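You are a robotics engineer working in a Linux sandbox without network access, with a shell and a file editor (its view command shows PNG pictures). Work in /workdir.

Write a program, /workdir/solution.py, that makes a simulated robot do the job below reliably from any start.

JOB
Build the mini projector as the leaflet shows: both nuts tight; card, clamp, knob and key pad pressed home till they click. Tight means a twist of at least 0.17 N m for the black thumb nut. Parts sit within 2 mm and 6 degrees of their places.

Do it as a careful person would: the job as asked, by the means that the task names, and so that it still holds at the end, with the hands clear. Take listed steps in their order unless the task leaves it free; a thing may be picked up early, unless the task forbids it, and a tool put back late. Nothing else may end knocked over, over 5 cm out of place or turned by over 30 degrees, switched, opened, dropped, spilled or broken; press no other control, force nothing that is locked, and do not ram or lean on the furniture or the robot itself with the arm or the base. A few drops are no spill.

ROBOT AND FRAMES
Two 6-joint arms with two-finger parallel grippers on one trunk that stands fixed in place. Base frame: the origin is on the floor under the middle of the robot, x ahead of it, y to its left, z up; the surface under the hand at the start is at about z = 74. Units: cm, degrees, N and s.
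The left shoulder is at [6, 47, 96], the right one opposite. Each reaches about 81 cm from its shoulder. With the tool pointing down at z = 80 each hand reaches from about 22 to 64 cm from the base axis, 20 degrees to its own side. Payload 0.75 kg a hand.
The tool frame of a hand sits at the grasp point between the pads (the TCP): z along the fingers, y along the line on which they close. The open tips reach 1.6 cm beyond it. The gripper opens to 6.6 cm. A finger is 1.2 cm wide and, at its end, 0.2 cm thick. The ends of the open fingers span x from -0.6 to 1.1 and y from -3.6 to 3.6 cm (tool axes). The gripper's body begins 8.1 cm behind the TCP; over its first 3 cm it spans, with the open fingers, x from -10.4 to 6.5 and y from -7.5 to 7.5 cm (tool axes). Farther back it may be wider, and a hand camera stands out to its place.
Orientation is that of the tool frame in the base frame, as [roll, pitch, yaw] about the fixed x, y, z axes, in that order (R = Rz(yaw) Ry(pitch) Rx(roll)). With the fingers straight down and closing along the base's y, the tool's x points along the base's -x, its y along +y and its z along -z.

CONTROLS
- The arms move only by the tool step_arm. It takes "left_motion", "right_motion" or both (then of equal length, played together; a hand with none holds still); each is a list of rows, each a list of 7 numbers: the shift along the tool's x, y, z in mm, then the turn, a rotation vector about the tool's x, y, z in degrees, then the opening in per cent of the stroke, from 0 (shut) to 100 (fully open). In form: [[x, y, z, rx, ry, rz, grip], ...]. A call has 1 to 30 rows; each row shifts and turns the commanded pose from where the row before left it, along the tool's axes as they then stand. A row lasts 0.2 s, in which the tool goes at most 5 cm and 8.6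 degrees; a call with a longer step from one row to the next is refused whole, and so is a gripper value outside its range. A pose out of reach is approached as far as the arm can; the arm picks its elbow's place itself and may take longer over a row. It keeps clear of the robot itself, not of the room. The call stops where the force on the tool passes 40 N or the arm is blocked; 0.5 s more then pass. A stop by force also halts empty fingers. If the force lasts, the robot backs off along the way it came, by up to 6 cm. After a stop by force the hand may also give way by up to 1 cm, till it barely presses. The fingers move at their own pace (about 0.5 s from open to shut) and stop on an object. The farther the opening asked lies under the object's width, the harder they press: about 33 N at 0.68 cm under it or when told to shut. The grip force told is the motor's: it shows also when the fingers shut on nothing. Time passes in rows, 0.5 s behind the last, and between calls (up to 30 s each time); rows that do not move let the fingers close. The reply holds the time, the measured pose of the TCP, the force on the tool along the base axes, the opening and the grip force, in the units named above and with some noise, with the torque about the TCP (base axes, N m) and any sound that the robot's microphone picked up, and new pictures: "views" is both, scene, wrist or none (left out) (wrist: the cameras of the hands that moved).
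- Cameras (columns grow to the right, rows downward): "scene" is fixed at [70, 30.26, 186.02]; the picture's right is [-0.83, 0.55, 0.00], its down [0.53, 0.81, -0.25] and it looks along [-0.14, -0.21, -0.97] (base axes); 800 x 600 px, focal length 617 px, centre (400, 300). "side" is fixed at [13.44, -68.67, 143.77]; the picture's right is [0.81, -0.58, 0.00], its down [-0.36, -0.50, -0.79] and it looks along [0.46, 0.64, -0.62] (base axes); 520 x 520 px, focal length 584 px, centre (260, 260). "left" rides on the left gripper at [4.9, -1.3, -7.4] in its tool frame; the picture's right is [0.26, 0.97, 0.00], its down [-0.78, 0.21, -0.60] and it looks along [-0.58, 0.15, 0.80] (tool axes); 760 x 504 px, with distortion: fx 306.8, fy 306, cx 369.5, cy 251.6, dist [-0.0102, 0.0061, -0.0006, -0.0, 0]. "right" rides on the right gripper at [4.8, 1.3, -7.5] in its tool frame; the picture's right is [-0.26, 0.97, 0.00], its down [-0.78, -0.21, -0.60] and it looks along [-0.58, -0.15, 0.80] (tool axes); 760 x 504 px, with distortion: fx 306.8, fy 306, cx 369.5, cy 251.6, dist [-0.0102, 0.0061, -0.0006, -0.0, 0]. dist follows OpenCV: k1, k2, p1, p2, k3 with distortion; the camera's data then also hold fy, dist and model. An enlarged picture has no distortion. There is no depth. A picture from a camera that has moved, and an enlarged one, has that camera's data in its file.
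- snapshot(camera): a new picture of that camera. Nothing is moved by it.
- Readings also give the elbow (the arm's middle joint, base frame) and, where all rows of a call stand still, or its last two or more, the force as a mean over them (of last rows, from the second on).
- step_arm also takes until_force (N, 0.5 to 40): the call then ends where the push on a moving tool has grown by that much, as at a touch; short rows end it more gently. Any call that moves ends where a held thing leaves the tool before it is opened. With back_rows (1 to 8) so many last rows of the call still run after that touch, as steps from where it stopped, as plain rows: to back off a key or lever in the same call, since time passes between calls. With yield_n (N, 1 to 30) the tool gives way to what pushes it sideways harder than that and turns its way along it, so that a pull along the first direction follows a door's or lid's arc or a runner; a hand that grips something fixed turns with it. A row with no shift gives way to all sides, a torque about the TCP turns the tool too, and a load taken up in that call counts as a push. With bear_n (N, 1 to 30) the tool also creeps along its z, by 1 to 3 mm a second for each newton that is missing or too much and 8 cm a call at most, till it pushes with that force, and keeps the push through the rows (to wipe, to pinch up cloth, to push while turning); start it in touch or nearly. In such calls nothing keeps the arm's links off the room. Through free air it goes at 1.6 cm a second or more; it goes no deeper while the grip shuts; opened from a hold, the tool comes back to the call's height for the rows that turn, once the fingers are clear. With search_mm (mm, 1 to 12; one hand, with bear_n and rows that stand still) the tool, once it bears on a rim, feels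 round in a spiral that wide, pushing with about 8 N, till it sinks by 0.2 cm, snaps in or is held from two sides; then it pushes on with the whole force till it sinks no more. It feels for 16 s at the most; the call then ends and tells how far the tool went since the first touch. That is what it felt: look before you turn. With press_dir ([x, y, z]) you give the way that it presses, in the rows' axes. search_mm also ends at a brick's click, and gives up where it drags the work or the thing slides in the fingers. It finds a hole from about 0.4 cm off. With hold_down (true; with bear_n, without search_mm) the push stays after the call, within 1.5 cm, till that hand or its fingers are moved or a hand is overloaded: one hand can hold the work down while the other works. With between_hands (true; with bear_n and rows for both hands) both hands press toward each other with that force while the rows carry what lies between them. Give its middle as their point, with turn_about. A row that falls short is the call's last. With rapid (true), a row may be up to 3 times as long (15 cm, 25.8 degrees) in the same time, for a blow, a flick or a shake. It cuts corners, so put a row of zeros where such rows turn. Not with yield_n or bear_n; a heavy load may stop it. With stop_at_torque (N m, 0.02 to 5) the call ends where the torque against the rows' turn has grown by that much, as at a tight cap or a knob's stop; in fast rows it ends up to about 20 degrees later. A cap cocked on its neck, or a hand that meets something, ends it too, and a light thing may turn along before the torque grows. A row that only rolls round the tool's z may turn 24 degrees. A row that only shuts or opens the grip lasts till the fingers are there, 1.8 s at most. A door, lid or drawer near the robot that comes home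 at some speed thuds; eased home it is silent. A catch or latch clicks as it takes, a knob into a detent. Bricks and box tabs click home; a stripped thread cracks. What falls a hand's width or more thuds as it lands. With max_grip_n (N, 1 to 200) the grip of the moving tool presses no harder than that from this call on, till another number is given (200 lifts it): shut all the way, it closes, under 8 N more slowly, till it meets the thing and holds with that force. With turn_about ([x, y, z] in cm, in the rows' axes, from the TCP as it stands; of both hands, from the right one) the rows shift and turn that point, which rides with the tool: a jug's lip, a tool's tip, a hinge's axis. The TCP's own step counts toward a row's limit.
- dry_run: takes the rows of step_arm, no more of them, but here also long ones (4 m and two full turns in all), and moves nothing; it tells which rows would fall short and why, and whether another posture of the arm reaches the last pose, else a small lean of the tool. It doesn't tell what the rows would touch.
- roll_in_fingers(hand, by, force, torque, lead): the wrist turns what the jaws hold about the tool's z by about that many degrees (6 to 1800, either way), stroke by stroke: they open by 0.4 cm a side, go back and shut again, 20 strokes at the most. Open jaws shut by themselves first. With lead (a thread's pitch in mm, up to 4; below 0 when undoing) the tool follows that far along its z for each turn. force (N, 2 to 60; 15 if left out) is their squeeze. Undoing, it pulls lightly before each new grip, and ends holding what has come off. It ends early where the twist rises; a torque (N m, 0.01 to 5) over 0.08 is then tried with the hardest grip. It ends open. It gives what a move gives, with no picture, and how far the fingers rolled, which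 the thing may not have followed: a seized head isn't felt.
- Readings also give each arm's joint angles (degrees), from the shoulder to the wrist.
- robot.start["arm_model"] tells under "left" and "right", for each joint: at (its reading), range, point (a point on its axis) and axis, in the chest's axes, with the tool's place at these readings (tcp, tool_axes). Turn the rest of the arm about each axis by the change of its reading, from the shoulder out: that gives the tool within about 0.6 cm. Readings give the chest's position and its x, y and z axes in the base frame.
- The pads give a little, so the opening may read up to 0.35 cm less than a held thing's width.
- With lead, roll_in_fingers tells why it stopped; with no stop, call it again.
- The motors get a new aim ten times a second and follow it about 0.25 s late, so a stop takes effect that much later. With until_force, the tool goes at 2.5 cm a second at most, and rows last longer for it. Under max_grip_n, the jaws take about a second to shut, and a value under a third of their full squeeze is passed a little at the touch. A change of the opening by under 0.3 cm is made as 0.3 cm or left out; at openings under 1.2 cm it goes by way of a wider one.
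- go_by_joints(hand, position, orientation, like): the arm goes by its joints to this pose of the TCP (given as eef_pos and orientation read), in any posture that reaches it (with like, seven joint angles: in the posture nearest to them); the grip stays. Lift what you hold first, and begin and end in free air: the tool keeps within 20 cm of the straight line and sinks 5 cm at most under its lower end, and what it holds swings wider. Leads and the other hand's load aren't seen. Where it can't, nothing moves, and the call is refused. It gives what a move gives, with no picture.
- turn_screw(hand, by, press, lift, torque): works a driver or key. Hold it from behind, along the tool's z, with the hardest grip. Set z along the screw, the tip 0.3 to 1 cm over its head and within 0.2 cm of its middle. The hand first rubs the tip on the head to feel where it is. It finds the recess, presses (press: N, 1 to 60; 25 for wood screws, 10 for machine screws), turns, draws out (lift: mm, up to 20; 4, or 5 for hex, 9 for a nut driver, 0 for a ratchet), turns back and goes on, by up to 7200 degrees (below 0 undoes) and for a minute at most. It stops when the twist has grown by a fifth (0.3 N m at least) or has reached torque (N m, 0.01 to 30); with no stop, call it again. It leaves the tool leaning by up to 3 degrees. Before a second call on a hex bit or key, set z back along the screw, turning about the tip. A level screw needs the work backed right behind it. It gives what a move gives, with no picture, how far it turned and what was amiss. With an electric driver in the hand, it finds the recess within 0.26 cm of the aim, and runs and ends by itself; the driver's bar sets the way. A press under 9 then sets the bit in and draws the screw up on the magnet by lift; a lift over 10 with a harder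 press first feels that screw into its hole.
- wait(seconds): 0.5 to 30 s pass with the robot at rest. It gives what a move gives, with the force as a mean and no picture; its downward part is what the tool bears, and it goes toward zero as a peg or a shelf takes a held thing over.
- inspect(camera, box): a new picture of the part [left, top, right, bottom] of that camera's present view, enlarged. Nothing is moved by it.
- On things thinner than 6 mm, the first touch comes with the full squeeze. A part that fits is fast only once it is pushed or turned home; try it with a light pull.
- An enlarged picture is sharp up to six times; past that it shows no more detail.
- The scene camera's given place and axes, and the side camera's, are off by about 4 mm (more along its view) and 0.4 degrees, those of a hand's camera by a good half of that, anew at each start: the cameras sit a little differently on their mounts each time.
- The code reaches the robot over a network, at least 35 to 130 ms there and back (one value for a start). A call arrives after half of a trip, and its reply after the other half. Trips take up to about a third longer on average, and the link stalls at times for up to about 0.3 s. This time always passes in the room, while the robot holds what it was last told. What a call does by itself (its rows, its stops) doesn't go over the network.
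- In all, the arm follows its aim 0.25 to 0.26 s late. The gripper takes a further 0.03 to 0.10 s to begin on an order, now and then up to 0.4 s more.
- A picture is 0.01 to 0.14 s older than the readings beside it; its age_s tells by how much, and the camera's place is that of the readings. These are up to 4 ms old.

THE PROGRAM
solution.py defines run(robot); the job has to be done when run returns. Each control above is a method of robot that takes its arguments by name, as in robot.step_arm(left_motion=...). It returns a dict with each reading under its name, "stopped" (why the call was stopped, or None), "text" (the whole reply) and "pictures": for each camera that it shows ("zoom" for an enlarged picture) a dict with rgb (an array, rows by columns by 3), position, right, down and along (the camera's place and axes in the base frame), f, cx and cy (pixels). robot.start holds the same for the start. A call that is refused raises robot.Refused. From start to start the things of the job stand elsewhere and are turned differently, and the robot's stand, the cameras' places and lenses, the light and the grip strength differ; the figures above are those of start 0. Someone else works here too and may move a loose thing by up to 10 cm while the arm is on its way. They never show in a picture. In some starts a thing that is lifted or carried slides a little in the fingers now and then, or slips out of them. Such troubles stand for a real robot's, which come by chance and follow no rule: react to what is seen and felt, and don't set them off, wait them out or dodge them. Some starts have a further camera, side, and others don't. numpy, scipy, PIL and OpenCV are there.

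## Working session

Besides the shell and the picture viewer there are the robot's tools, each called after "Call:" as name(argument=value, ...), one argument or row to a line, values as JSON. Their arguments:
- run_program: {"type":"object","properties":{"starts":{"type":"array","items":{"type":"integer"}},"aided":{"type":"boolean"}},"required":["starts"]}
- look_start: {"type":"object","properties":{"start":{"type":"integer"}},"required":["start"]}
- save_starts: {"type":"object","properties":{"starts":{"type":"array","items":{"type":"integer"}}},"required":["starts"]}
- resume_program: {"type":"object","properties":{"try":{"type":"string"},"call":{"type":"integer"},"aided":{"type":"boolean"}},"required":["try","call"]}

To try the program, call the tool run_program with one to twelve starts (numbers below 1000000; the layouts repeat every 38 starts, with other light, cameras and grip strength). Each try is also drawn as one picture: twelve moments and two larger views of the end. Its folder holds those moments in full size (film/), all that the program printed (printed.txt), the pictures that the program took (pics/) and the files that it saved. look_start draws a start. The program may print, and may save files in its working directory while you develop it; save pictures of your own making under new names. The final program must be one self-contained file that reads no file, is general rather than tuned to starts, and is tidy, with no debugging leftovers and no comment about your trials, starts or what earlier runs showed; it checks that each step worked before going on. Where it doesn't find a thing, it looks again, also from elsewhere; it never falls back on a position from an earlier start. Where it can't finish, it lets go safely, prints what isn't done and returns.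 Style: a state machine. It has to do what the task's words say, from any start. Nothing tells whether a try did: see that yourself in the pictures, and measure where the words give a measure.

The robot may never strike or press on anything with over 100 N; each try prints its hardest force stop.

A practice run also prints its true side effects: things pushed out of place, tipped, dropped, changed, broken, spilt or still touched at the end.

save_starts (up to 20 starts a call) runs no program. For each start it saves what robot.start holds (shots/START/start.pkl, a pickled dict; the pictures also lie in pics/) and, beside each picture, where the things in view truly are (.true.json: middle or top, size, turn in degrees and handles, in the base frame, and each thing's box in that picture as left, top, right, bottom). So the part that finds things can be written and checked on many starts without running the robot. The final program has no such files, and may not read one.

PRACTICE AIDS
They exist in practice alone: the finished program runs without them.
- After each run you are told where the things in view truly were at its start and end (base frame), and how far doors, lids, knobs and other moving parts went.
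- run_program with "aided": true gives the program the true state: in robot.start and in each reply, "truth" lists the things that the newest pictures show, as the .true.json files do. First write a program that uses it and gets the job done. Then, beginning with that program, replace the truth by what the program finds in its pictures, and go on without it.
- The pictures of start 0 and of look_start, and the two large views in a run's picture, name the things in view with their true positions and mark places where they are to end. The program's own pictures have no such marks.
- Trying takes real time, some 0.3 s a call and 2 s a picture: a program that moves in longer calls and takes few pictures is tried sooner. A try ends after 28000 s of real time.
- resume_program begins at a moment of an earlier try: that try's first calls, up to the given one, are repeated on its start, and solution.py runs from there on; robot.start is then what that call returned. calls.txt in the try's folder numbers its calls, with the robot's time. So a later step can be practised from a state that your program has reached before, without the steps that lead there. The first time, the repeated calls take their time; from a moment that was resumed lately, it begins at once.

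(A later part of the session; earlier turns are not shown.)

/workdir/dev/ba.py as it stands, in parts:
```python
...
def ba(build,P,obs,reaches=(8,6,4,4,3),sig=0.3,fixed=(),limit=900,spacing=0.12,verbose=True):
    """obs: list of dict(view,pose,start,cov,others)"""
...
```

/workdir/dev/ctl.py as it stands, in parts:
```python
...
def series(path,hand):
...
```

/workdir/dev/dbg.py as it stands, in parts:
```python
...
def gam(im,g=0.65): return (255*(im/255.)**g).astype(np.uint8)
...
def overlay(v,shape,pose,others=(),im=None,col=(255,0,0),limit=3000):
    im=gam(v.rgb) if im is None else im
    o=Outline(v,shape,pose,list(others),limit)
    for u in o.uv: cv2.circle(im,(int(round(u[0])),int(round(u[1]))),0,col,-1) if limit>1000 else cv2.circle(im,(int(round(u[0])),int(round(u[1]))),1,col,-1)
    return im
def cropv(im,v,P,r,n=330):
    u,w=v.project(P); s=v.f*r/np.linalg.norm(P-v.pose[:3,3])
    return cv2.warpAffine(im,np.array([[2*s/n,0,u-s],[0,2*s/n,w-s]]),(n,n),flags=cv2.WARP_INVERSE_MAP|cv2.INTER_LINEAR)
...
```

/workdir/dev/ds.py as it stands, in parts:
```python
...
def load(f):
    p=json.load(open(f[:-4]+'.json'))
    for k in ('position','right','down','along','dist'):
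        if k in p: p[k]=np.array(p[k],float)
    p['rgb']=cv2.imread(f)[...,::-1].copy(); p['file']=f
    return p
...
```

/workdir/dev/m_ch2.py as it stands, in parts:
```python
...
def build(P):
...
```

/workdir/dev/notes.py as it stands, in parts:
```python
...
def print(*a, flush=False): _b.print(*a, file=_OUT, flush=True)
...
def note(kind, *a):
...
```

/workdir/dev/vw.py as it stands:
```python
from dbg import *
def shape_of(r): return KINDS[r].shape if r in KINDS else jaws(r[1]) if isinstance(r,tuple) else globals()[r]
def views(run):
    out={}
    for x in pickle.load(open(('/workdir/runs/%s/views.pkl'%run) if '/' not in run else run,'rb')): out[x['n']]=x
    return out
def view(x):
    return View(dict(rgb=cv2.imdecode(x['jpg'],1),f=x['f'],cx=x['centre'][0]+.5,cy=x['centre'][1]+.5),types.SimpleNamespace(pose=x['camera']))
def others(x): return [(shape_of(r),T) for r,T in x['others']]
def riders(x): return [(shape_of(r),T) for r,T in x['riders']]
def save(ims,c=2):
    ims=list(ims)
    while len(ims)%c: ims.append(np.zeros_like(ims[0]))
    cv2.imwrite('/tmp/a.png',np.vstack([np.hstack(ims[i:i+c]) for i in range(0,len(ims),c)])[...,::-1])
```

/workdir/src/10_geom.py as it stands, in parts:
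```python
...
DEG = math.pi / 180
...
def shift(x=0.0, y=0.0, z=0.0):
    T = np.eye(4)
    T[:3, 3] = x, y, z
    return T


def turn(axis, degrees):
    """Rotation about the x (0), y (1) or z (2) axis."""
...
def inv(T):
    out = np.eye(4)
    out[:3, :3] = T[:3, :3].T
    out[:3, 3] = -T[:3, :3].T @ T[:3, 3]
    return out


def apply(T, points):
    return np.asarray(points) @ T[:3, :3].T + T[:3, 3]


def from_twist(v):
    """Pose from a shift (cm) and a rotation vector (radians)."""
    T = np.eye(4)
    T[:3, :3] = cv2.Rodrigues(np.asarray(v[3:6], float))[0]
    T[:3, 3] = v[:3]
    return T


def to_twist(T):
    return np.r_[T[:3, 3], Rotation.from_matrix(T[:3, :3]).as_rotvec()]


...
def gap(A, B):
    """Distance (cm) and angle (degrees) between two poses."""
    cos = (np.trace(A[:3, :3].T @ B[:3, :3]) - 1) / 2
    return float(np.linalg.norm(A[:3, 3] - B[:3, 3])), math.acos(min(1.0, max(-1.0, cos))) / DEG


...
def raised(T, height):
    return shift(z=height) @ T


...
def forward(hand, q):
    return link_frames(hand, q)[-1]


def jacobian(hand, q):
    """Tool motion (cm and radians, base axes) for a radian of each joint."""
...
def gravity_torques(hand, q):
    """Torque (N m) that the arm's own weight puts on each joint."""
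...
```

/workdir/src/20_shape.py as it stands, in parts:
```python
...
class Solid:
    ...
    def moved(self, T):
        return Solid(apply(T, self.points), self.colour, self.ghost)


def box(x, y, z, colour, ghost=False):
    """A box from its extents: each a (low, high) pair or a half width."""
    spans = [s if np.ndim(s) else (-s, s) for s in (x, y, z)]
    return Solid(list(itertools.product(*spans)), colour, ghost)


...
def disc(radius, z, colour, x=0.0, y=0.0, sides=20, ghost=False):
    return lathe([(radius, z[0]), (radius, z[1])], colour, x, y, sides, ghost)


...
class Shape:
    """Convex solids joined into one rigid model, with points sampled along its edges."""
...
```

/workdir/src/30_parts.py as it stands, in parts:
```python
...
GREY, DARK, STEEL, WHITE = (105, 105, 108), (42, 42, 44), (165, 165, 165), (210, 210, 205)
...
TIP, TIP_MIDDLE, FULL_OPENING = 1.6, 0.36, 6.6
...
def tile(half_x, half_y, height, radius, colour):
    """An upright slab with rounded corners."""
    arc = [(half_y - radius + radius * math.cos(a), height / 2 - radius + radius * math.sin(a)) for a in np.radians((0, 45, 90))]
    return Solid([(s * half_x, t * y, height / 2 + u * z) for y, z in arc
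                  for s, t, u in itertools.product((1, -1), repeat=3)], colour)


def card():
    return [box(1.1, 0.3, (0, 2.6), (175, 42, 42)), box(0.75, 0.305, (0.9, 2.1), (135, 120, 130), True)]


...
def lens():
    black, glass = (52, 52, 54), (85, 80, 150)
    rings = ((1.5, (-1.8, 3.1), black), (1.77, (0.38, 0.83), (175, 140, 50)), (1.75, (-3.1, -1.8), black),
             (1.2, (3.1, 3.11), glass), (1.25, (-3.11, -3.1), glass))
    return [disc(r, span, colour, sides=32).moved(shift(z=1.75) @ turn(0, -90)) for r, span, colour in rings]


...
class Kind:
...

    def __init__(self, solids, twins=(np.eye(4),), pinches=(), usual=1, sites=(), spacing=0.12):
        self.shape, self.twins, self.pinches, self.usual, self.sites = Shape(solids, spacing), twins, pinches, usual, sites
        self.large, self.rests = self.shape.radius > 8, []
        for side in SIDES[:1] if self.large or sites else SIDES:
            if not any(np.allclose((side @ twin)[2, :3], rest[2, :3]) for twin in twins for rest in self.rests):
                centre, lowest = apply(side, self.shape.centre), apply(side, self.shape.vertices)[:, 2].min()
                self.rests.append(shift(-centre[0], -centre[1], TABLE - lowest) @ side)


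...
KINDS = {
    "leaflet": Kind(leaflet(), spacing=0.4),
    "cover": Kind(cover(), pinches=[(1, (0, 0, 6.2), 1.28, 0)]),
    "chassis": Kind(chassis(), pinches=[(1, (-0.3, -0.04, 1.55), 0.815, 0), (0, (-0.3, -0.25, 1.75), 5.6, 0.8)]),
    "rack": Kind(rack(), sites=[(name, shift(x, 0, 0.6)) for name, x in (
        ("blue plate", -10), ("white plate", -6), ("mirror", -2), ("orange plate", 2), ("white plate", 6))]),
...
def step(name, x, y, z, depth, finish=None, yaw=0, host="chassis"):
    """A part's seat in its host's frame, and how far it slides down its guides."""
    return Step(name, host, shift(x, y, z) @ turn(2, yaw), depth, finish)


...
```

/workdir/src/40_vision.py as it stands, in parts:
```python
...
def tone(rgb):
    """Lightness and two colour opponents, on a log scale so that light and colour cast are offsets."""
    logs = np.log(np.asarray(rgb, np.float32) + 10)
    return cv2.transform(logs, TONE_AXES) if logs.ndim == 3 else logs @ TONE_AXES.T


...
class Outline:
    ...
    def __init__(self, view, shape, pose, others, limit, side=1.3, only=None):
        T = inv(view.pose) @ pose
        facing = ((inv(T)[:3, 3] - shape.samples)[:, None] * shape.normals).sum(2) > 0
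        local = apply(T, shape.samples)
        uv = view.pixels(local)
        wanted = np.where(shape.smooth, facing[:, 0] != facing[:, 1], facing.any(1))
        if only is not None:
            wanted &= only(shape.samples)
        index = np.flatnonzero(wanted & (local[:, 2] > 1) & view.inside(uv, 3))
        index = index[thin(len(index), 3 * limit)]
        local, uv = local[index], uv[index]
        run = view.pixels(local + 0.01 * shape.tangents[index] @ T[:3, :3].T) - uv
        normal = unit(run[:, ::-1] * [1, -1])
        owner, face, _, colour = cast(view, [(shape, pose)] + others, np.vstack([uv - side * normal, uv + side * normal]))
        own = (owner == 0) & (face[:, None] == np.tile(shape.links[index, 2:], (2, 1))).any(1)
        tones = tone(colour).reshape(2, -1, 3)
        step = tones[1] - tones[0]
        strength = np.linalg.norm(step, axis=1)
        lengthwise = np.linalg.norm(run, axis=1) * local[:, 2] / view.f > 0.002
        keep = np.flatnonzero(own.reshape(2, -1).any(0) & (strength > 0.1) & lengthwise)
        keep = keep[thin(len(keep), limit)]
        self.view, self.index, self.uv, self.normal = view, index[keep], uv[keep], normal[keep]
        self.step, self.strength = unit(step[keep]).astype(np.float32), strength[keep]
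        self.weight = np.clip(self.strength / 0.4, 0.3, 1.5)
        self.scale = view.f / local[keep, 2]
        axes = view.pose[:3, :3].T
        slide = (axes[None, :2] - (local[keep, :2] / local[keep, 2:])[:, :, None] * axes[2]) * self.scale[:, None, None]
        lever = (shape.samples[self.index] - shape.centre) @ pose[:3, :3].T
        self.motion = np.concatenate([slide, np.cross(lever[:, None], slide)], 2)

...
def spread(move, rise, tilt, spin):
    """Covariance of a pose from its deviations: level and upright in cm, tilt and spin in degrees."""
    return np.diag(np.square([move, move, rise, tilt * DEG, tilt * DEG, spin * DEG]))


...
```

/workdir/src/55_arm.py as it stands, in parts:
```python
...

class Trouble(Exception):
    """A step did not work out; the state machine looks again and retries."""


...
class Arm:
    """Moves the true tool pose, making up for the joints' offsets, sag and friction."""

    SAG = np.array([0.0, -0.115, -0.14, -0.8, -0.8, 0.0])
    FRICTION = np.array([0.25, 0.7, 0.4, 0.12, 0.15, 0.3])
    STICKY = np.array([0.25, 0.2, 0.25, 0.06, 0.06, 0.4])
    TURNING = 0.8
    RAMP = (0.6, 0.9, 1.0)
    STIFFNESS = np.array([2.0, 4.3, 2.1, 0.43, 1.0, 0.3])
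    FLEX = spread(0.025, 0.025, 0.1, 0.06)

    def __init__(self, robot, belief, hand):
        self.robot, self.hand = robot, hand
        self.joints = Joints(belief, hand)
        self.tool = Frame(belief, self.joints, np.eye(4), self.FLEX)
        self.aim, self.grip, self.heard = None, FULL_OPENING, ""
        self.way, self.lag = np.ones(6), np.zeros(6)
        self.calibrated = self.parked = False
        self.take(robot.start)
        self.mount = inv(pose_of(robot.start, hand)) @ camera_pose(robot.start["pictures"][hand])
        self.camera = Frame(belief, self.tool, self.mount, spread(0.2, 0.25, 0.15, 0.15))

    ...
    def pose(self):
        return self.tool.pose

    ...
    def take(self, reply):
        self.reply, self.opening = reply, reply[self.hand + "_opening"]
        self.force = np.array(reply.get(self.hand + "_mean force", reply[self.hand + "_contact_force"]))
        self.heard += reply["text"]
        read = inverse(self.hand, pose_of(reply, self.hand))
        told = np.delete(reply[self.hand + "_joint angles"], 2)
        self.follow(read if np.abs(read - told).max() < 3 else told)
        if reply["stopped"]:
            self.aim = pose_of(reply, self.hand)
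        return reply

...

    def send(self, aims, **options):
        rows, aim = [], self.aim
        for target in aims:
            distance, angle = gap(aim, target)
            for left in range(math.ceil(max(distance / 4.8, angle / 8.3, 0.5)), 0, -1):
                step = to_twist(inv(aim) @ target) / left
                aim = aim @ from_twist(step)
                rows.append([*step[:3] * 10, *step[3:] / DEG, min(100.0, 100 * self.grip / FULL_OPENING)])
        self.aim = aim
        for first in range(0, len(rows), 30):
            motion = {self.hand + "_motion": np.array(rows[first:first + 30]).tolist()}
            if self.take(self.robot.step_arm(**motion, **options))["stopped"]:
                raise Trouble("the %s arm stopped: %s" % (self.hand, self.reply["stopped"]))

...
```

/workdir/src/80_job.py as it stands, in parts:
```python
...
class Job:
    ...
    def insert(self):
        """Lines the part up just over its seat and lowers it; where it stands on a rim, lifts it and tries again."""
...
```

```bash
cd /workdir/dev; export OMP_NUM_THREADS=1 OPENBLAS_NUM_THREADS=1; cat > ctl5.py <<'EOF'
from ctl import *
np.set_printoptions(precision=2,suppress=True,linewidth=200,formatter={'float':lambda x:'%5.2f'%x})
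for path in ('/workdir/runs/021_start8/log.pkl','/workdir/data/v/016_0_log.pkl'):
    S=series(path,'left'); L={c:r for c,n,k,r in pickle.load(open(path,'rb'))}
    D=np.array([np.delete(L[s['c']]['left_joint angles'],2)-s['q'] for s in S])
    print(D.mean(0),D.std(0))
    if '021' in path:
        for s,d in zip(S,D):
            if 54<=s['c']<=66: r=L[s['c']]; print(s['c'],d,r['left_eef_pos'],r['left_orientation'],r['right_eef_pos'],r['right_orientation'],r['right_joint angles'])
EOF
python ctl5.py
```

```text
[-0.01  0.01 -0.02  0.02  0.05 -0.06] [ 0.03  0.05  0.07  0.06  0.07  0.07]
54 [ 0.02 -0.02  0.04  0.05  0.02 -0.02] [31.55, 28.84, 87.49] [179.7, 0.4, 168.6] [14.07, -72.19, 106.19] [179.8, 0.5, 110.1] [-72.4, -18.2, 0.0, 108.6, 0.2, 89.2, -2.5]
55 [-0.06  0.00 -0.02  0.07  0.07 -0.13] [31.47, 28.95, 86.93] [-180.0, 0.5, 169.1] [14.07, -72.19, 106.19] [179.8, 0.5, 110.1] [-72.4, -18.2, 0.0, 108.6, 0.2, 89.2, -2.5]
56 [-0.06 -0.01  0.05  0.14 -0.01 -0.12] [31.52, 28.94, 86.42] [-179.9, 0.1, 169.9] [14.07, -72.19, 106.19] [179.8, 0.5, 110.1] [-72.4, -18.2, 0.0, 108.6, 0.2, 89.2, -2.5]
57 [ 0.03  0.01  0.01  0.02 -0.04  0.05] [31.61, 29.03, 86.06] [-179.8, 0.1, 170.1] [14.07, -72.19, 106.19] [179.8, 0.5, 110.1] [-72.4, -18.2, 0.0, 108.6, 0.2, 89.2, -2.5]
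58 [-0.00  0.07  0.02 -0.03 -0.03 -0.02] [31.53, 29.08, 85.74] [-179.8, 0.2, 170.1] [14.07, -72.19, 106.19] [179.8, 0.5, 110.1] [-72.4, -18.2, 0.0, 108.6, 0.2, 89.2, -2.5]
59 [-0.01  0.01 -0.05  0.03  0.10 -0.17] [31.59, 29.05, 85.51] [-179.8, 0.3, 170.2] [14.07, -72.19, 106.19] [179.8, 0.5, 110.1] [-72.4, -18.2, 0.0, 108.6, 0.2, 89.2, -2.5]
60 [-0.06 -0.03  0.04  0.04 -0.05 -0.17] [31.85, 26.33, 91.23] [-179.6, 12.5, 171.6] [14.07, -72.19, 106.19] [179.8, 0.5, 110.1] [-72.4, -18.2, 0.0, 108.6, 0.2, 89.2, -2.5]
61 [ 0.02 -0.01  0.00  0.02  0.02 -0.02] [31.83, 26.4, 88.01] [-180.0, 12.4, 171.6] [14.07, -72.19, 106.19] [179.8, 0.5, 110.1] [-72.4, -18.2, 0.0, 108.6, 0.2, 89.2, -2.5]
62 [-0.01 -0.01 -0.06  0.05  0.10 -0.08] [31.62, 26.28, 87.24] [-180.0, 12.4, 171.5] [14.07, -72.19, 106.2] [179.8, 0.5, 110.1] [-72.4, -18.2, 0.0, 108.6, 0.2, 89.2, -2.5]
63 [-0.02 -0.07  0.04  0.06  0.08 -0.12] [31.57, 26.13, 86.71] [-179.8, 11.9, 171.7] [14.07, -72.19, 106.2] [179.8, 0.5, 110.1] [-72.4, -18.2, 0.0, 108.6, 0.2, 89.2, -2.5]
64 [ 0.04 -0.09  0.08  0.10 -0.03 -0.07] [31.52, 26.21, 86.02] [-179.7, 11.8, 171.6] [14.07, -72.19, 106.2] [179.8, 0.5, 110.1] [-72.4, -18.2, 0.0, 108.6, 0.2, 89.2, -2.5]
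65 [ 0.00 -0.03  0.02  0.08 -0.00 -0.19] [31.54, 26.34, 85.78] [-179.8, 12.6, 170.7] [14.07, -72.19, 106.2] [179.8, 0.5, 110.1] [-72.4, -18.2, 0.0, 108.6, 0.2, 89.2, -2.5]
66 [-0.05  0.01  0.00  0.05  0.07 -0.04] [31.63, 26.42, 85.51] [-179.9, 12.7, 171.4] [14.07, -72.19, 106.2] [179.8, 0.5, 110.1] [-72.4, -18.2, 0.0, 108.6, 0.2, 89.2, -2.5]
[ 0.00  0.00 -0.01 -0.02  0.02 -0.03] [ 0.03  0.05  0.07  0.05  0.07  0.06]
```

```bash
cd /workdir; python - <<'EOF'
import pickle
for s in (0,3,7,12):
    L=pickle.load(open('data/v/016_%d_log.pkl'%s,'rb'))
    for i,(c,n,k,r) in enumerate(L):
        if n=='roll_in_fingers':
            print(s,c,k,'t',L[i-1][3]['clock'],r['clock'],{a:b for a,b in r.items() if not a.startswith(('left','right','chest','text'))}); h=k['hand']; print('   ',L[i-1][3][h+'_eef_pos'],r[h+'_eef_pos'],r[h+'_orientation'],r[h+'_opening'])
        if r['stopped'] and n=='step_arm':
            h='left' if 'left_motion' in k else 'right'
            print(s,c,r['stopped'],len(k[h+'_motion']),[ (L[j][3]['clock'],L[j][3][h+'_eef_pos'],L[j][3][h+'_opening']) for j in range(i-4,i+1)])
EOF
cat runs/016_start0/printed.txt | tail -20; grep -n -i "side eff" -r runs/016_start*/*.txt | head
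```

```text
0 724 {'hand': 'right', 'by': 1800, 'force': 20, 'torque': 0.25, 'lead': 1.0} t 970.8 1029.7 {'stopped': None, 'clock': 1029.7, 'fingers rolled': 810.0, 'strokes': 8}
    [33.76, -0.7, 82.94] [33.42, -0.83, 81.83] [175.8, 5.3, 94.2] 3.27
0 725 {'hand': 'right', 'by': 1800, 'force': 20, 'torque': 0.25, 'lead': 1.0} t 1029.7 1099.2 {'stopped': 'the grip shut on nothing', 'clock': 1099.2, 'fingers rolled': 180.0, 'strokes': 3}
    [33.42, -0.83, 81.83] [33.62, -0.3, 82.96] [-177.9, 6.8, 155.8] 0.04
0 726 {'hand': 'right', 'by': 1800, 'force': 20, 'torque': 0.25, 'lead': 1.0} t 1099.2 1101.3 {'stopped': 'the jaws are shut, and hold nothing', 'clock': 1101.3, 'fingers rolled': 0.0, 'strokes': 0}
    [33.62, -0.3, 82.96] [33.62, -0.3, 82.96] [-177.9, 6.8, 155.8] 0.04
0 727 {'hand': 'right', 'by': 1800, 'force': 20, 'torque': 0.25, 'lead': 1.0} t 1101.3 1103.3 {'stopped': 'the jaws are shut, and hold nothing', 'clock': 1103.3, 'fingers rolled': 0.0, 'strokes': 0}
    [33.62, -0.3, 82.96] [33.62, -0.3, 82.96] [-177.9, 6.8, 155.8] 0.04
0 762 {'hand': 'left', 'by': 1800, 'force': 20, 'torque': 0.25, 'lead': 1.0} t 1148.7 1178.8 {'stopped': 'the grip shut on nothing', 'clock': 1178.8, 'fingers rolled': 280.0, 'strokes': 3}
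    [42.75, 16.33, 83.73] [42.89, 16.08, 83.24] [-179.3, -4.0, 169.1] 0.0
0 763 {'hand': 'left', 'by': 1800, 'force': 20, 'torque': 0.25, 'lead': 1.0} t 1178.8 1180.9 {'stopped': 'the jaws are shut, and hold nothing', 'clock': 1180.9, 'fingers rolled': 0.0, 'strokes': 0}
    [42.89, 16.08, 83.24] [42.89, 16.08, 83.23] [-179.3, -4.0, 169.1] 0.0
0 764 {'hand': 'left', 'by': 1800, 'force': 20, 'torque': 0.25, 'lead': 1.0} t 1180.9 1183.0 {'stopped': 'the jaws are shut, and hold nothing', 'clock': 1183.0, 'fingers rolled': 0.0, 'strokes': 0}
    [42.89, 16.08, 83.23] [42.89, 16.08, 83.23] [-179.3, -4.0, 169.1] 0.0
0 765 {'hand': 'left', 'by': 1800, 'force': 20, 'torque': 0.25, 'lead': 1.0} t 1183.0 1185.0 {'stopped': 'the jaws are shut, and hold nothing', 'clock': 1185.0, 'fingers rolled': 0.0, 'strokes': 0}
    [42.89, 16.08, 83.23] [42.89, 16.08, 83.22] [-179.3, -4.0, 169.1] 0.0
7 218 stopped in row 14 (left hand): the held thing left the tool; the commanded pose is now the measured one 14 [(285.6, [39.27, 39.38, 78.84], 6.6), (287.5, [39.28, 39.33, 78.82], 4.88), (288.7, [39.28, 39.27, 80.38], 4.88), (290.3, [39.19, 39.11, 87.79], 4.88), (294.0, [40.22, 6.51, 87.99], 3.88)]
12 70 stopped in row 6 (left hand): the arm was blocked; the commanded pose is now the measured one 6 [(106.0, [50.71, 0.49, 76.61], 2.47), (107.0, [50.61, 0.62, 76.28], 2.47), (108.4, [50.54, 0.64, 76.28], 0.79), (109.6, [50.18, 1.02, 76.39], 0.79), (111.4, [48.79, 2.3, 77.6], 0.79)]
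```

```bash
cd /workdir/dev; export OMP_NUM_THREADS=1 OPENBLAS_NUM_THREADS=1; cat > crops.py <<'EOF'
from vw import *
import sys,glob
def allviews(name,paths=None):
    out=[]
    for p in paths or sorted(glob.glob('/workdir/data/v/*[0-9].pkl')):
        out+=[dict(x,src=p.split('/')[-1][:-4]) for x in views(p).values() if x['name']==name]
    return out
if __name__=='__main__':
    ims=[]
    for name in sys.argv[2:]:
        X=allviews(name); sh=KINDS[name].shape
        print(name,[(x['src'][4:],x['n'],x['parent'][0],round(x['merit'],2)) for x in X])
        for x in X[:int(sys.argv[1])]:
            v=view(x); ims.append(cropv(gam(v.rgb,0.55),v,apply(x['fit'],sh.centre),sh.radius*1.05,380))
    save(ims,4)
EOF
python crops.py 4 lens speaker card
```

```text
lens [('0', 116, 'N', np.float64(0.51)), ('0', 117, 'N', np.float64(0.09)), ('0', 118, 'N', np.float64(0.38)), ('0', 119, 'F', np.float64(0.39)), ('0', 120, 'N', np.float64(0.32)), ('0', 121, 'F', np.float64(0.37)), ('0', 123, 'F', np.float64(0.37)), ('0', 126, 'T', np.float64(0.46))]
speaker [('0', 22, 'N', np.float64(0.51)), ('0', 23, 'F', np.float64(0.46)), ('0', 25, 'F', np.float64(0.36)), ('0', 28, 'T', np.float64(0.53)), ('12', 20, 'N', np.float64(0.53)), ('12', 21, 'N', np.float64(0.01)), ('3', 17, 'N', np.float64(0.57)), ('3', 18, 'F', np.float64(0.51)), ('3', 20, 'F', np.float64(0.39)), ('3', 23, 'T', np.float64(0.56)), ('7', 20, 'N', np.float64(0.51)), ('7', 21, 'F', np.float64(0.43)), ('7', 23, 'F', np.float64(0.43)), ('7', 25, 'F', np.float64(0.43)), ('7', 27, 'F', np.float64(0.44)), ('7', 29, 'F', np.float64(0.44)), ('7', 32, 'T', np.float64(0.53))]
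card [('0', 30, 'T', np.float64(0.5)), ('0', 31, 'F', np.float64(0.41)), ('0', 34, 'F', np.float64(0.47)), ('0', 38, 'T', np.float64(0.3)), ('3', 25, 'T', np.float64(0.63)), ('3', 26, 'F', np.float64(0.44)), ('3', 29, 'F', np.float64(0.43)), ('3', 32, 'F', np.float64(0.34)), ('7', 34, 'T', np.float64(0.54)), ('7', 35, 'F', np.float64(0.36)), ('7', 38, 'F', np.float64(0.39)), ('7', 42, 'T', np.float64(0.55))]
```

View /tmp/a.png

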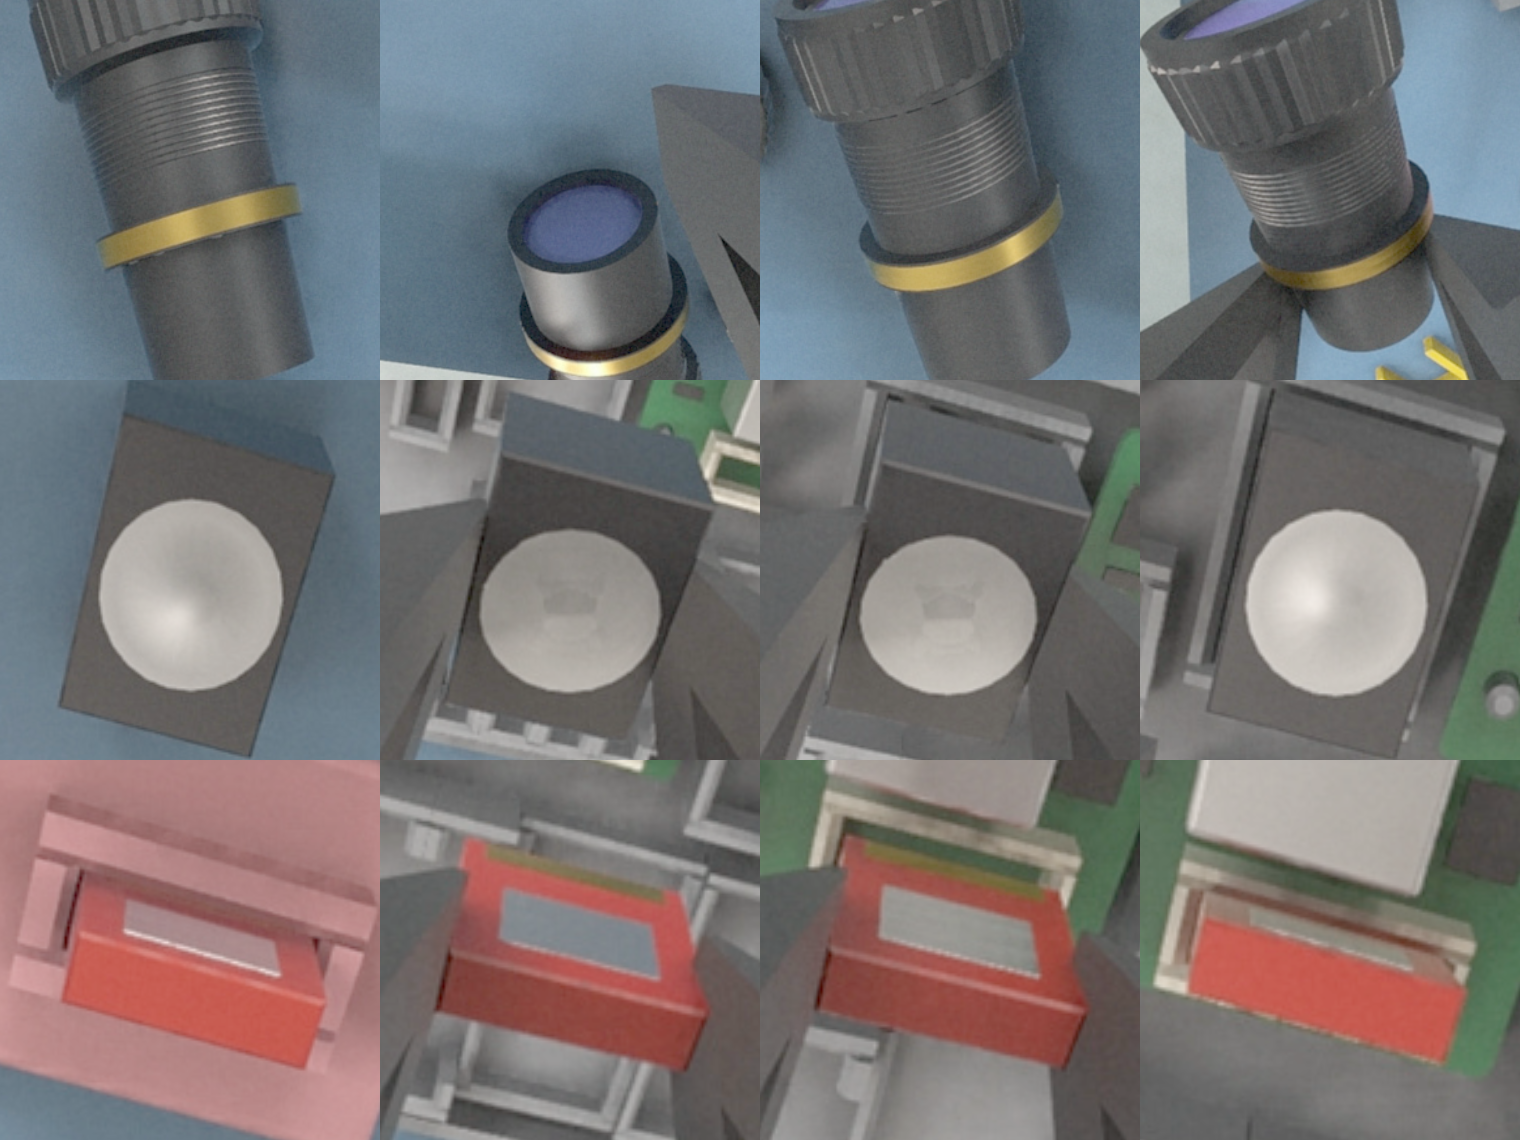

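```bash
cd /workdir/dev; export OMP_NUM_THREADS=1 OPENBLAS_NUM_THREADS=1; python crops.py 3 fan knob keypad nut | sed 's/np.float64//g'
```

```text
fan [('0', 101, 'N', (0.56)), ('0', 102, 'F', (0.55)), ('0', 104, 'F', (0.49)), ('0', 107, 'T', (0.45)), ('12', 5, 'N', (0.43)), ('12', 6, 'F', (0.6))]
knob [('0', 187, 'N', (0.41)), ('0', 188, 'F', (0.4)), ('0', 191, 'F', (0.45)), ('0', 195, 'T', (0.45))]
keypad [('0', 7, 'N', (0.54)), ('0', 8, 'F', (0.35)), ('0', 9, 'F', (0.42)), ('0', 164, 'N', (0.55)), ('0', 165, 'F', (0.37)), ('0', 166, 'N', (0.6)), ('0', 167, 'F', (0.45)), ('0', 170, 'F', (0.48)), ('0', 173, 'F', (0.5)), ('0', 176, 'F', (0.52)), ('0', 179, 'F', (0.52)), ('0', 182, 'F', (0.52)), ('0', 186, 'T', (0.7))]
nut [('0', 10, 'N', (0.43)), ('0', 11, 'F', (0.43)), ('0', 146, 'N', (0.29)), ('0', 147, 'F', (0.47)), ('0', 150, 'F', (0.48)), ('0', 154, 'T', (0.49)), ('0', 155, 'N', (0.31)), ('0', 156, 'F', (0.5)), ('0', 159, 'F', (0.47)), ('0', 163, 'T', (0.14)), ('12', 7, 'N', (0.35)), ('12', 8, 'F', (0.57))]
```

View /tmp/a.png

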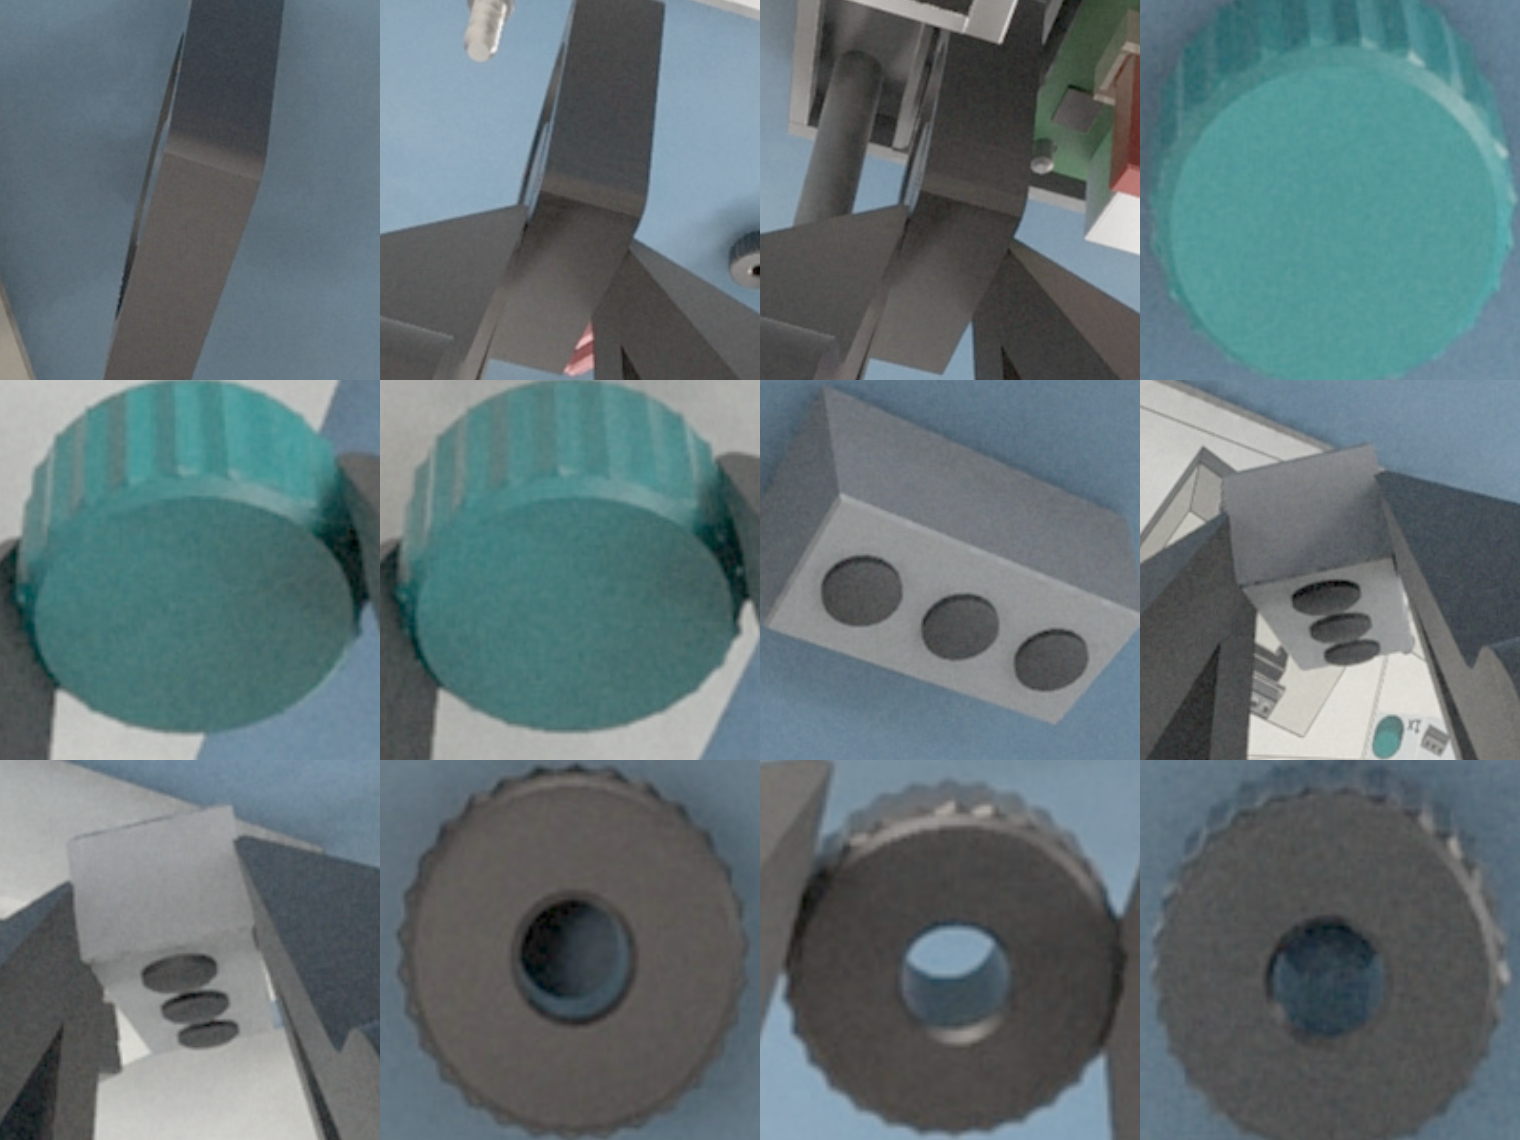

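```bash
cd /workdir; cp -r src /tmp/src_old; python - <<'EOF'
p='src/55_arm.py'; s=open(p).read()
a=s.index('    SAG = '); b=s.index('    def __init__')
s=s[:a]+'''    SAG = np.array([0.0, -0.115, -0.14, -0.8, -0.8, 0.0])
    FRICTION = np.array([0.25, 0.7, 0.4, 0.12, 0.15, 0.3])
    STICKY = np.array([0.2, 0.2, 0.2, 0.06, 0.06, 0.3])
    RUN_UP = np.array([0.35, 0.4, 0.35, 0.25, 0.25, 0.6])
    STIFFNESS = np.array([2.0, 4.3, 2.1, 0.43, 1.0, 0.3])
    FLEX = spread(0.025, 0.025, 0.1, 0.06)

'''+s[b:]
s=s.replace("self.way, self.lag = np.ones(6), np.zeros(6)","self.way, self.bias, self.slant, self.height = np.ones(6), np.zeros(3), np.zeros(6), 0.0")
a=s.index('    def send(')
s=s[:a]+'''    def aim_for(self, q):
        """The pose to command so that the joints, turning the way they do, come to rest at these readings."""
        return shift(*self.bias) @ forward(self.hand, q + self.SAG * gravity_torques(self.hand, q) + self.FRICTION * self.way)

    def row(self, step):
        self.aim = self.aim @ from_twist(step)
        return [*step[:3] * 10, *step[3:] / DEG, min(100.0, 100 * self.grip / FULL_OPENING)]

    def rows_to(self, aims):
        rows = []
        for target in aims:
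            distance, angle = gap(self.aim, target)
            for left in range(math.ceil(max(distance / 4.8, angle / 8.3, 0.5)), 0, -1):
                rows.append(self.row(to_twist(inv(self.aim) @ target) / left))
        return rows

    def roll_rows(self, degrees, pace):
        count = math.ceil(abs(degrees) / pace)
        return [self.row(np.r_[0, 0, 0, 0, 0, degrees / count * DEG]) for _ in range(count)]

    def play(self, rows, **options):
        """Runs rows; returns why they were stopped, if they were."""
        self.parked = False
        for first in range(0, len(rows), 30):
            motion = {self.hand + "_motion": np.array(rows[first:first + 30]).tolist()}
            if self.take(self.robot.step_arm(**motion, **options))["stopped"]:
                break
        return self.reply["stopped"]

    def send(self, aims, **options):
        if self.play(self.rows_to(aims), **options):
            raise Trouble("the %s arm %s" % (self.hand, self.reply["stopped"]))

    def jump(self, pose):
        """Goes by the joints through free air; after it the commanded pose is known."""
        q = self.angles(pose)
        self.aim = self.aim_for(q)
        angles = Rotation.from_matrix(self.aim[:3, :3]).as_euler("xyz", degrees=True)
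        self.take(self.robot.go_by_joints(hand=self.hand, position=self.aim[:3, 3].tolist(), orientation=angles.tolist(),
                                          like=np.insert(q, 2, 0).tolist()))

    def aims_along(self, path):
        """Commands for a path of joint readings. A joint that would have to turn back only a little stays."""
        expected, aims = self.joints.read, []
        for q in path:
            moves = ((q - expected) * self.way > 0) | (np.abs(q - expected) > self.STICKY)
            self.way = np.where(moves, np.sign(q - expected), self.way)
            expected = np.where(moves, q, expected)
            aims.append(self.aim_for(expected))
        return aims

    def glide(self, poses, **options):
        """Follows true tool poses."""
        self.send(self.aims_along([self.angles(pose) for pose in poses]), **options)

    def leaning(self, pose, force):
        """The command that keeps the tool at a pose while it bears straight down with this force."""
        q = self.angles(pose)
        torques = -force * jacobian(self.hand, q)[2] / 100
        self.way = np.where(np.abs(torques) > 0.3 * self.STIFFNESS * self.FRICTION, np.sign(torques), self.way)
        return self.aim_for(q + torques / self.STIFFNESS)

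    def slanted(self, gate, height):
        return self.angles(raised(gate, height)) - np.clip(height / RUN_IN, 0, 1.4) * self.slant

    def line_up(self, gate, path, scale=1.0):
        """Follows a path to above a gate pose and starts down toward it. Each joint gets a run-up, so that it
        keeps turning one way from here on and its friction stays the same."""
        natural = self.angles(gate) - self.angles(raised(gate, RUN_IN))
        way = np.where(np.abs(natural) > 0.06, np.sign(natural), self.way)
        self.slant, self.height = scale * way * np.maximum(self.RUN_UP - np.abs(natural), 0), 1.5 * RUN_IN
        aims = self.aims_along([self.angles(pose) - 1.4 * self.slant for pose in path + [raised(gate, self.height)]])
        self.way = way
        self.creep(gate, RUN_IN, 0.8, aims)

    def creep(self, gate, height, gain=0.0, lead=(), **options):
        """Sinks to this height over the gate, and learns with this gain how far the tool falls short of its aim."""
        heights = np.linspace(self.height, height, 1 + max(2, math.ceil(abs(self.height - height) / 0.35)))[1:]
        self.height = height
        self.send([*lead] + [self.aim_for(self.slanted(gate, h)) for h in heights], **options)
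        error = forward(self.hand, self.slanted(gate, height))[:3, 3] - forward(self.hand, self.joints.read)[:3, 3]
        note("servo", self, error)
        if np.linalg.norm(error) < 0.6:
            self.bias = self.bias + gain * error

    def miss(self, pose, point=(0, 0, TIP)):
        """How far a point that rides on the tool is from where this tool pose would put it."""
        return apply(pose, point) - apply(self.pose, point)

    def set_grip(self, opening, **options):
        self.grip = min(max(opening, 0.0), FULL_OPENING)
        self.send([self.aim] * 2, **options)
'''
s=s.replace('''class Trouble(Exception):''','''RUN_IN = 1.2


class Trouble(Exception):''')
s=s.replace('''        self.heard += reply["text"]
''','''        self.twist = -self.pose[:3, 2] @ reply[self.hand + "_wrist_torque"]
        self.heard += reply["text"]
''')
open(p,'w').write(s)

p='src/30_parts.py'; s=open(p).read()
s=s.replace('''    rings = ((1.5, (-1.8, 3.1), black), (1.77, (0.38, 0.83), (175, 140, 50)), (1.75, (-3.1, -1.8), black),''','''    rings = ((1.5, (-1.8, 3.1), black), (1.77, (0.39, 0.82), (175, 140, 50)), (1.755, (0.38, 0.83), black), (1.75, (-3.1, -1.8), black),''')
s=s.replace('''box(0.75, 0.305, (0.9, 2.1), (135, 120, 130), True)]''','''box(0.7, 0.32, (1.0, 2.1), (140, 135, 140)), box(0.92, 0.305, (0.02, 0.4), (140, 105, 40))]''')
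open(p,'w').write(s)
EOF
cd dev; export OMP_NUM_THREADS=1 OPENBLAS_NUM_THREADS=1; cat > m2.py <<'EOF'
from ba import *
from crops import *
def gather(name,least=0.35,paths=None,dz=0):
    obs=[]
    for x in allviews(name,paths):
        if x['merit']>least: obs.append(dict(view=view(x),pose=x['fit'],start=x['fit'],cov=spread(.2,.2,3,3),others=others(x)+[(s_,x['fit']@R) for s_,R in riders(x)],x=x))
    return obs
def show(build,P,obs,n=4):
    sh=Shape(build(P)); return [cropv(overlay(o['view'],sh,o['pose'],o['others'],limit=900),o['view'],apply(o['pose'],sh.centre),sh.radius*1.25,380) for o in obs[::max(1,len(obs)//n)][:n]]
if __name__=='__main__':
    ims=[]
    def lens_(P):
        black, glass = (52, 52, 54), (85, 80, 150); g=lambda k:P[k]
        rings=((1.5,(g('f1'),g('end')),black),(g('rr')+.015,(g('r0')+.01,g('r1')-.01),(175,140,50)),(g('rr'),(g('r0'),g('r1')),black),(g('fr'),(-3.1,g('f1')),black),(g('g1'),(g('end'),g('end')+.01),glass),(g('g0'),(-3.11,-3.1),glass))
        return [disc(r, span, colour, sides=32).moved(shift(z=1.75) @ turn(0, -90)) for r, span, colour in rings]
    obs=gather('lens',.3); P=ba(lens_,dict(f1=-1.8,end=3.1,rr=1.755,r0=.38,r1=.83,fr=1.75,g1=1.2,g0=1.25),obs,reaches=(12,8,6,4,3)); ims+=show(lens_,P,obs)
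    def card_(P):
        g=lambda k:P[k]
        return [box(1.1,g('t'),(0,g('h')),(175,42,42)),box(g('cx'),g('ct'),(g('c0'),g('c1')),(140,135,140)),box(g('gx'),g('t')+.005,(0.02,g('g1')),(140,105,40))]
    obs=gather('card'); P=ba(card_,dict(t=.3,h=2.6,cx=.7,ct=.32,c0=1.,c1=2.1,gx=.92,g1=.4),obs,reaches=(12,8,6,4,3)); ims+=show(card_,P,obs)
    def sp_(P):
        g=lambda k:P[k]
        return [box(1.1,g('y'),(0,g('h')),DARK),disc(g('r'),(g('h'),g('h')+g('d')),(195,195,190),sides=24)]
    obs=gather('speaker'); P=ba(sp_,dict(y=1.5,h=2.2,r=.97,d=.02),obs,reaches=(12,8,6,4,3)); ims+=show(sp_,P,obs)
    save(ims,4)
EOF
python m2.py
```

```text
q [0.53 0.46 0.5  0.45 0.44 0.45 0.33]
f1=-1.989, end=3.077, rr=1.808, r0=0.247, r1=0.715, fr=1.802, g1=1.200?, g0=0.970
q [0.42 0.47 0.53 0.5  0.41 0.48 0.42 0.5  0.5  0.52]
t=0.296, h=2.582?, cx=0.728, ct=0.280, c0=0.984?, c1=2.165?, gx=0.932, g1=0.517?
q [0.63 0.52 0.49 0.47 0.64 0.61 0.58 0.46 0.55 0.57 0.47 0.5  0.5  0.52 0.43 0.52]
y=1.501, h=2.334?, r=0.957, d=0.085
```

View /tmp/a.png

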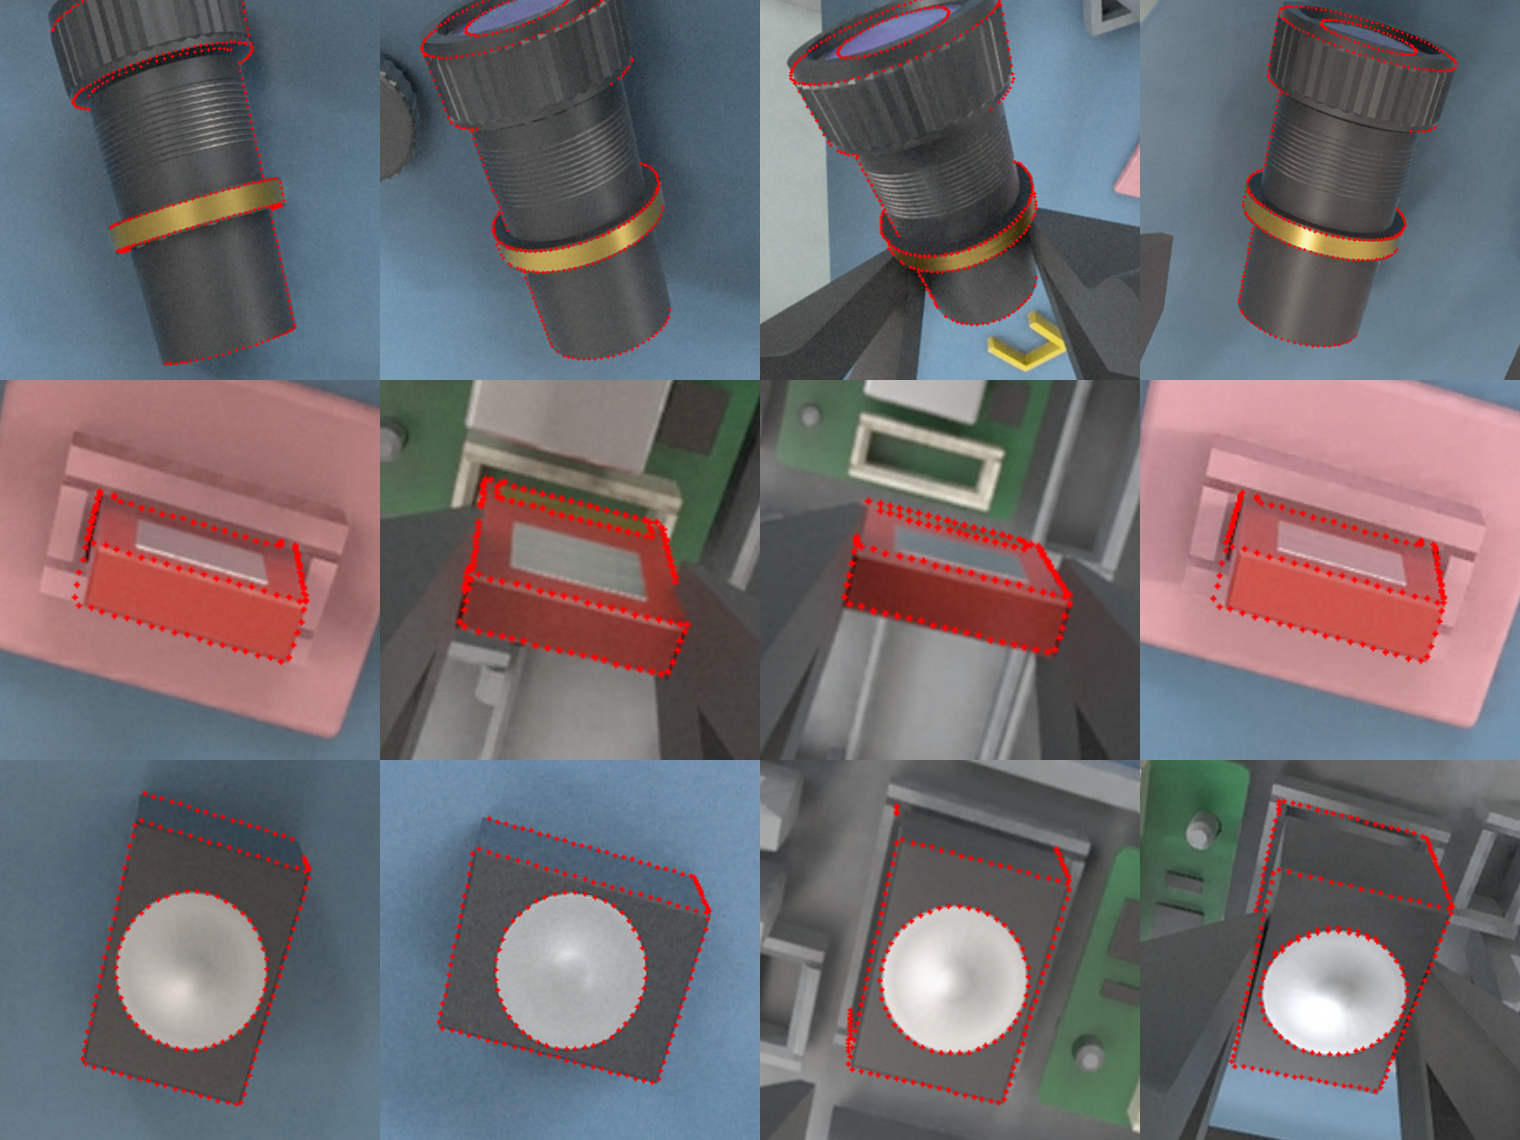

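```bash
cd /workdir; python - <<'EOF'
p='src/40_vision.py'; s=open(p).read()
s=s.replace('''        own = (owner == 0) & (face[:, None] == np.tile(shape.links[index, 2:], (2, 1))).any(1)
        tones = tone(colour).reshape(2, -1, 3)
''','''        solid = np.digitize(face, shape.face_start).reshape(2, -1)
        own = (owner == 0).reshape(2, -1) & (solid == np.digitize(shape.links[index, 2], shape.face_start))
        tones = tone(colour).reshape(2, -1, 3)
''')
s=s.replace("own.reshape(2, -1).any(0) & (strength > 0.1)","own.any(0) & (strength > 0.1)")
open(p,'w').write(s)
EOF
cd dev; export OMP_NUM_THREADS=1 OPENBLAS_NUM_THREADS=1; sed -i 's/ct=.32,/ct=.34,/; s/dict(y=1.5,h=2.2,r=.97,d=.02),obs,/dict(y=1.5,h=2.11,r=.97,d=.09),obs,sig=.1,/; s/g1=1.2,g0=1.25),obs,reaches=(12,8,6,4,3)/g1=1.2,g0=1.25),obs,reaches=(16,12,8,6,4,3),fixed=("g0",)/; s/gx=.92,g1=.4),obs,/gx=.92,g1=.4),obs,fixed=("ct",),/' m2.py; python m2.py; python -c "
import cv2; a=cv2.imread('/tmp/a.png'); cv2.imwrite('/tmp/a.png',a[:760])"
```

```text
q [0.48 0.45 0.47 0.48 0.46 0.42 0.42]
f1=-1.823, end=3.189, rr=1.826, r0=0.394, r1=0.863, fr=1.810, g1=1.200?
q [0.28 0.41 0.47 0.33 0.29 0.34 0.28 0.46 0.4  0.42]
t=0.313, h=2.509?, cx=0.725, c0=1.077?, c1=2.582?, gx=0.938, g1=0.502?
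q [0.66 0.5  0.5  0.52 0.65 0.65 0.54 0.47 0.58 0.66 0.44 0.51 0.52 0.53 0.45 0.54]
y=1.504, h=2.375?, r=0.956, d=0.069
```

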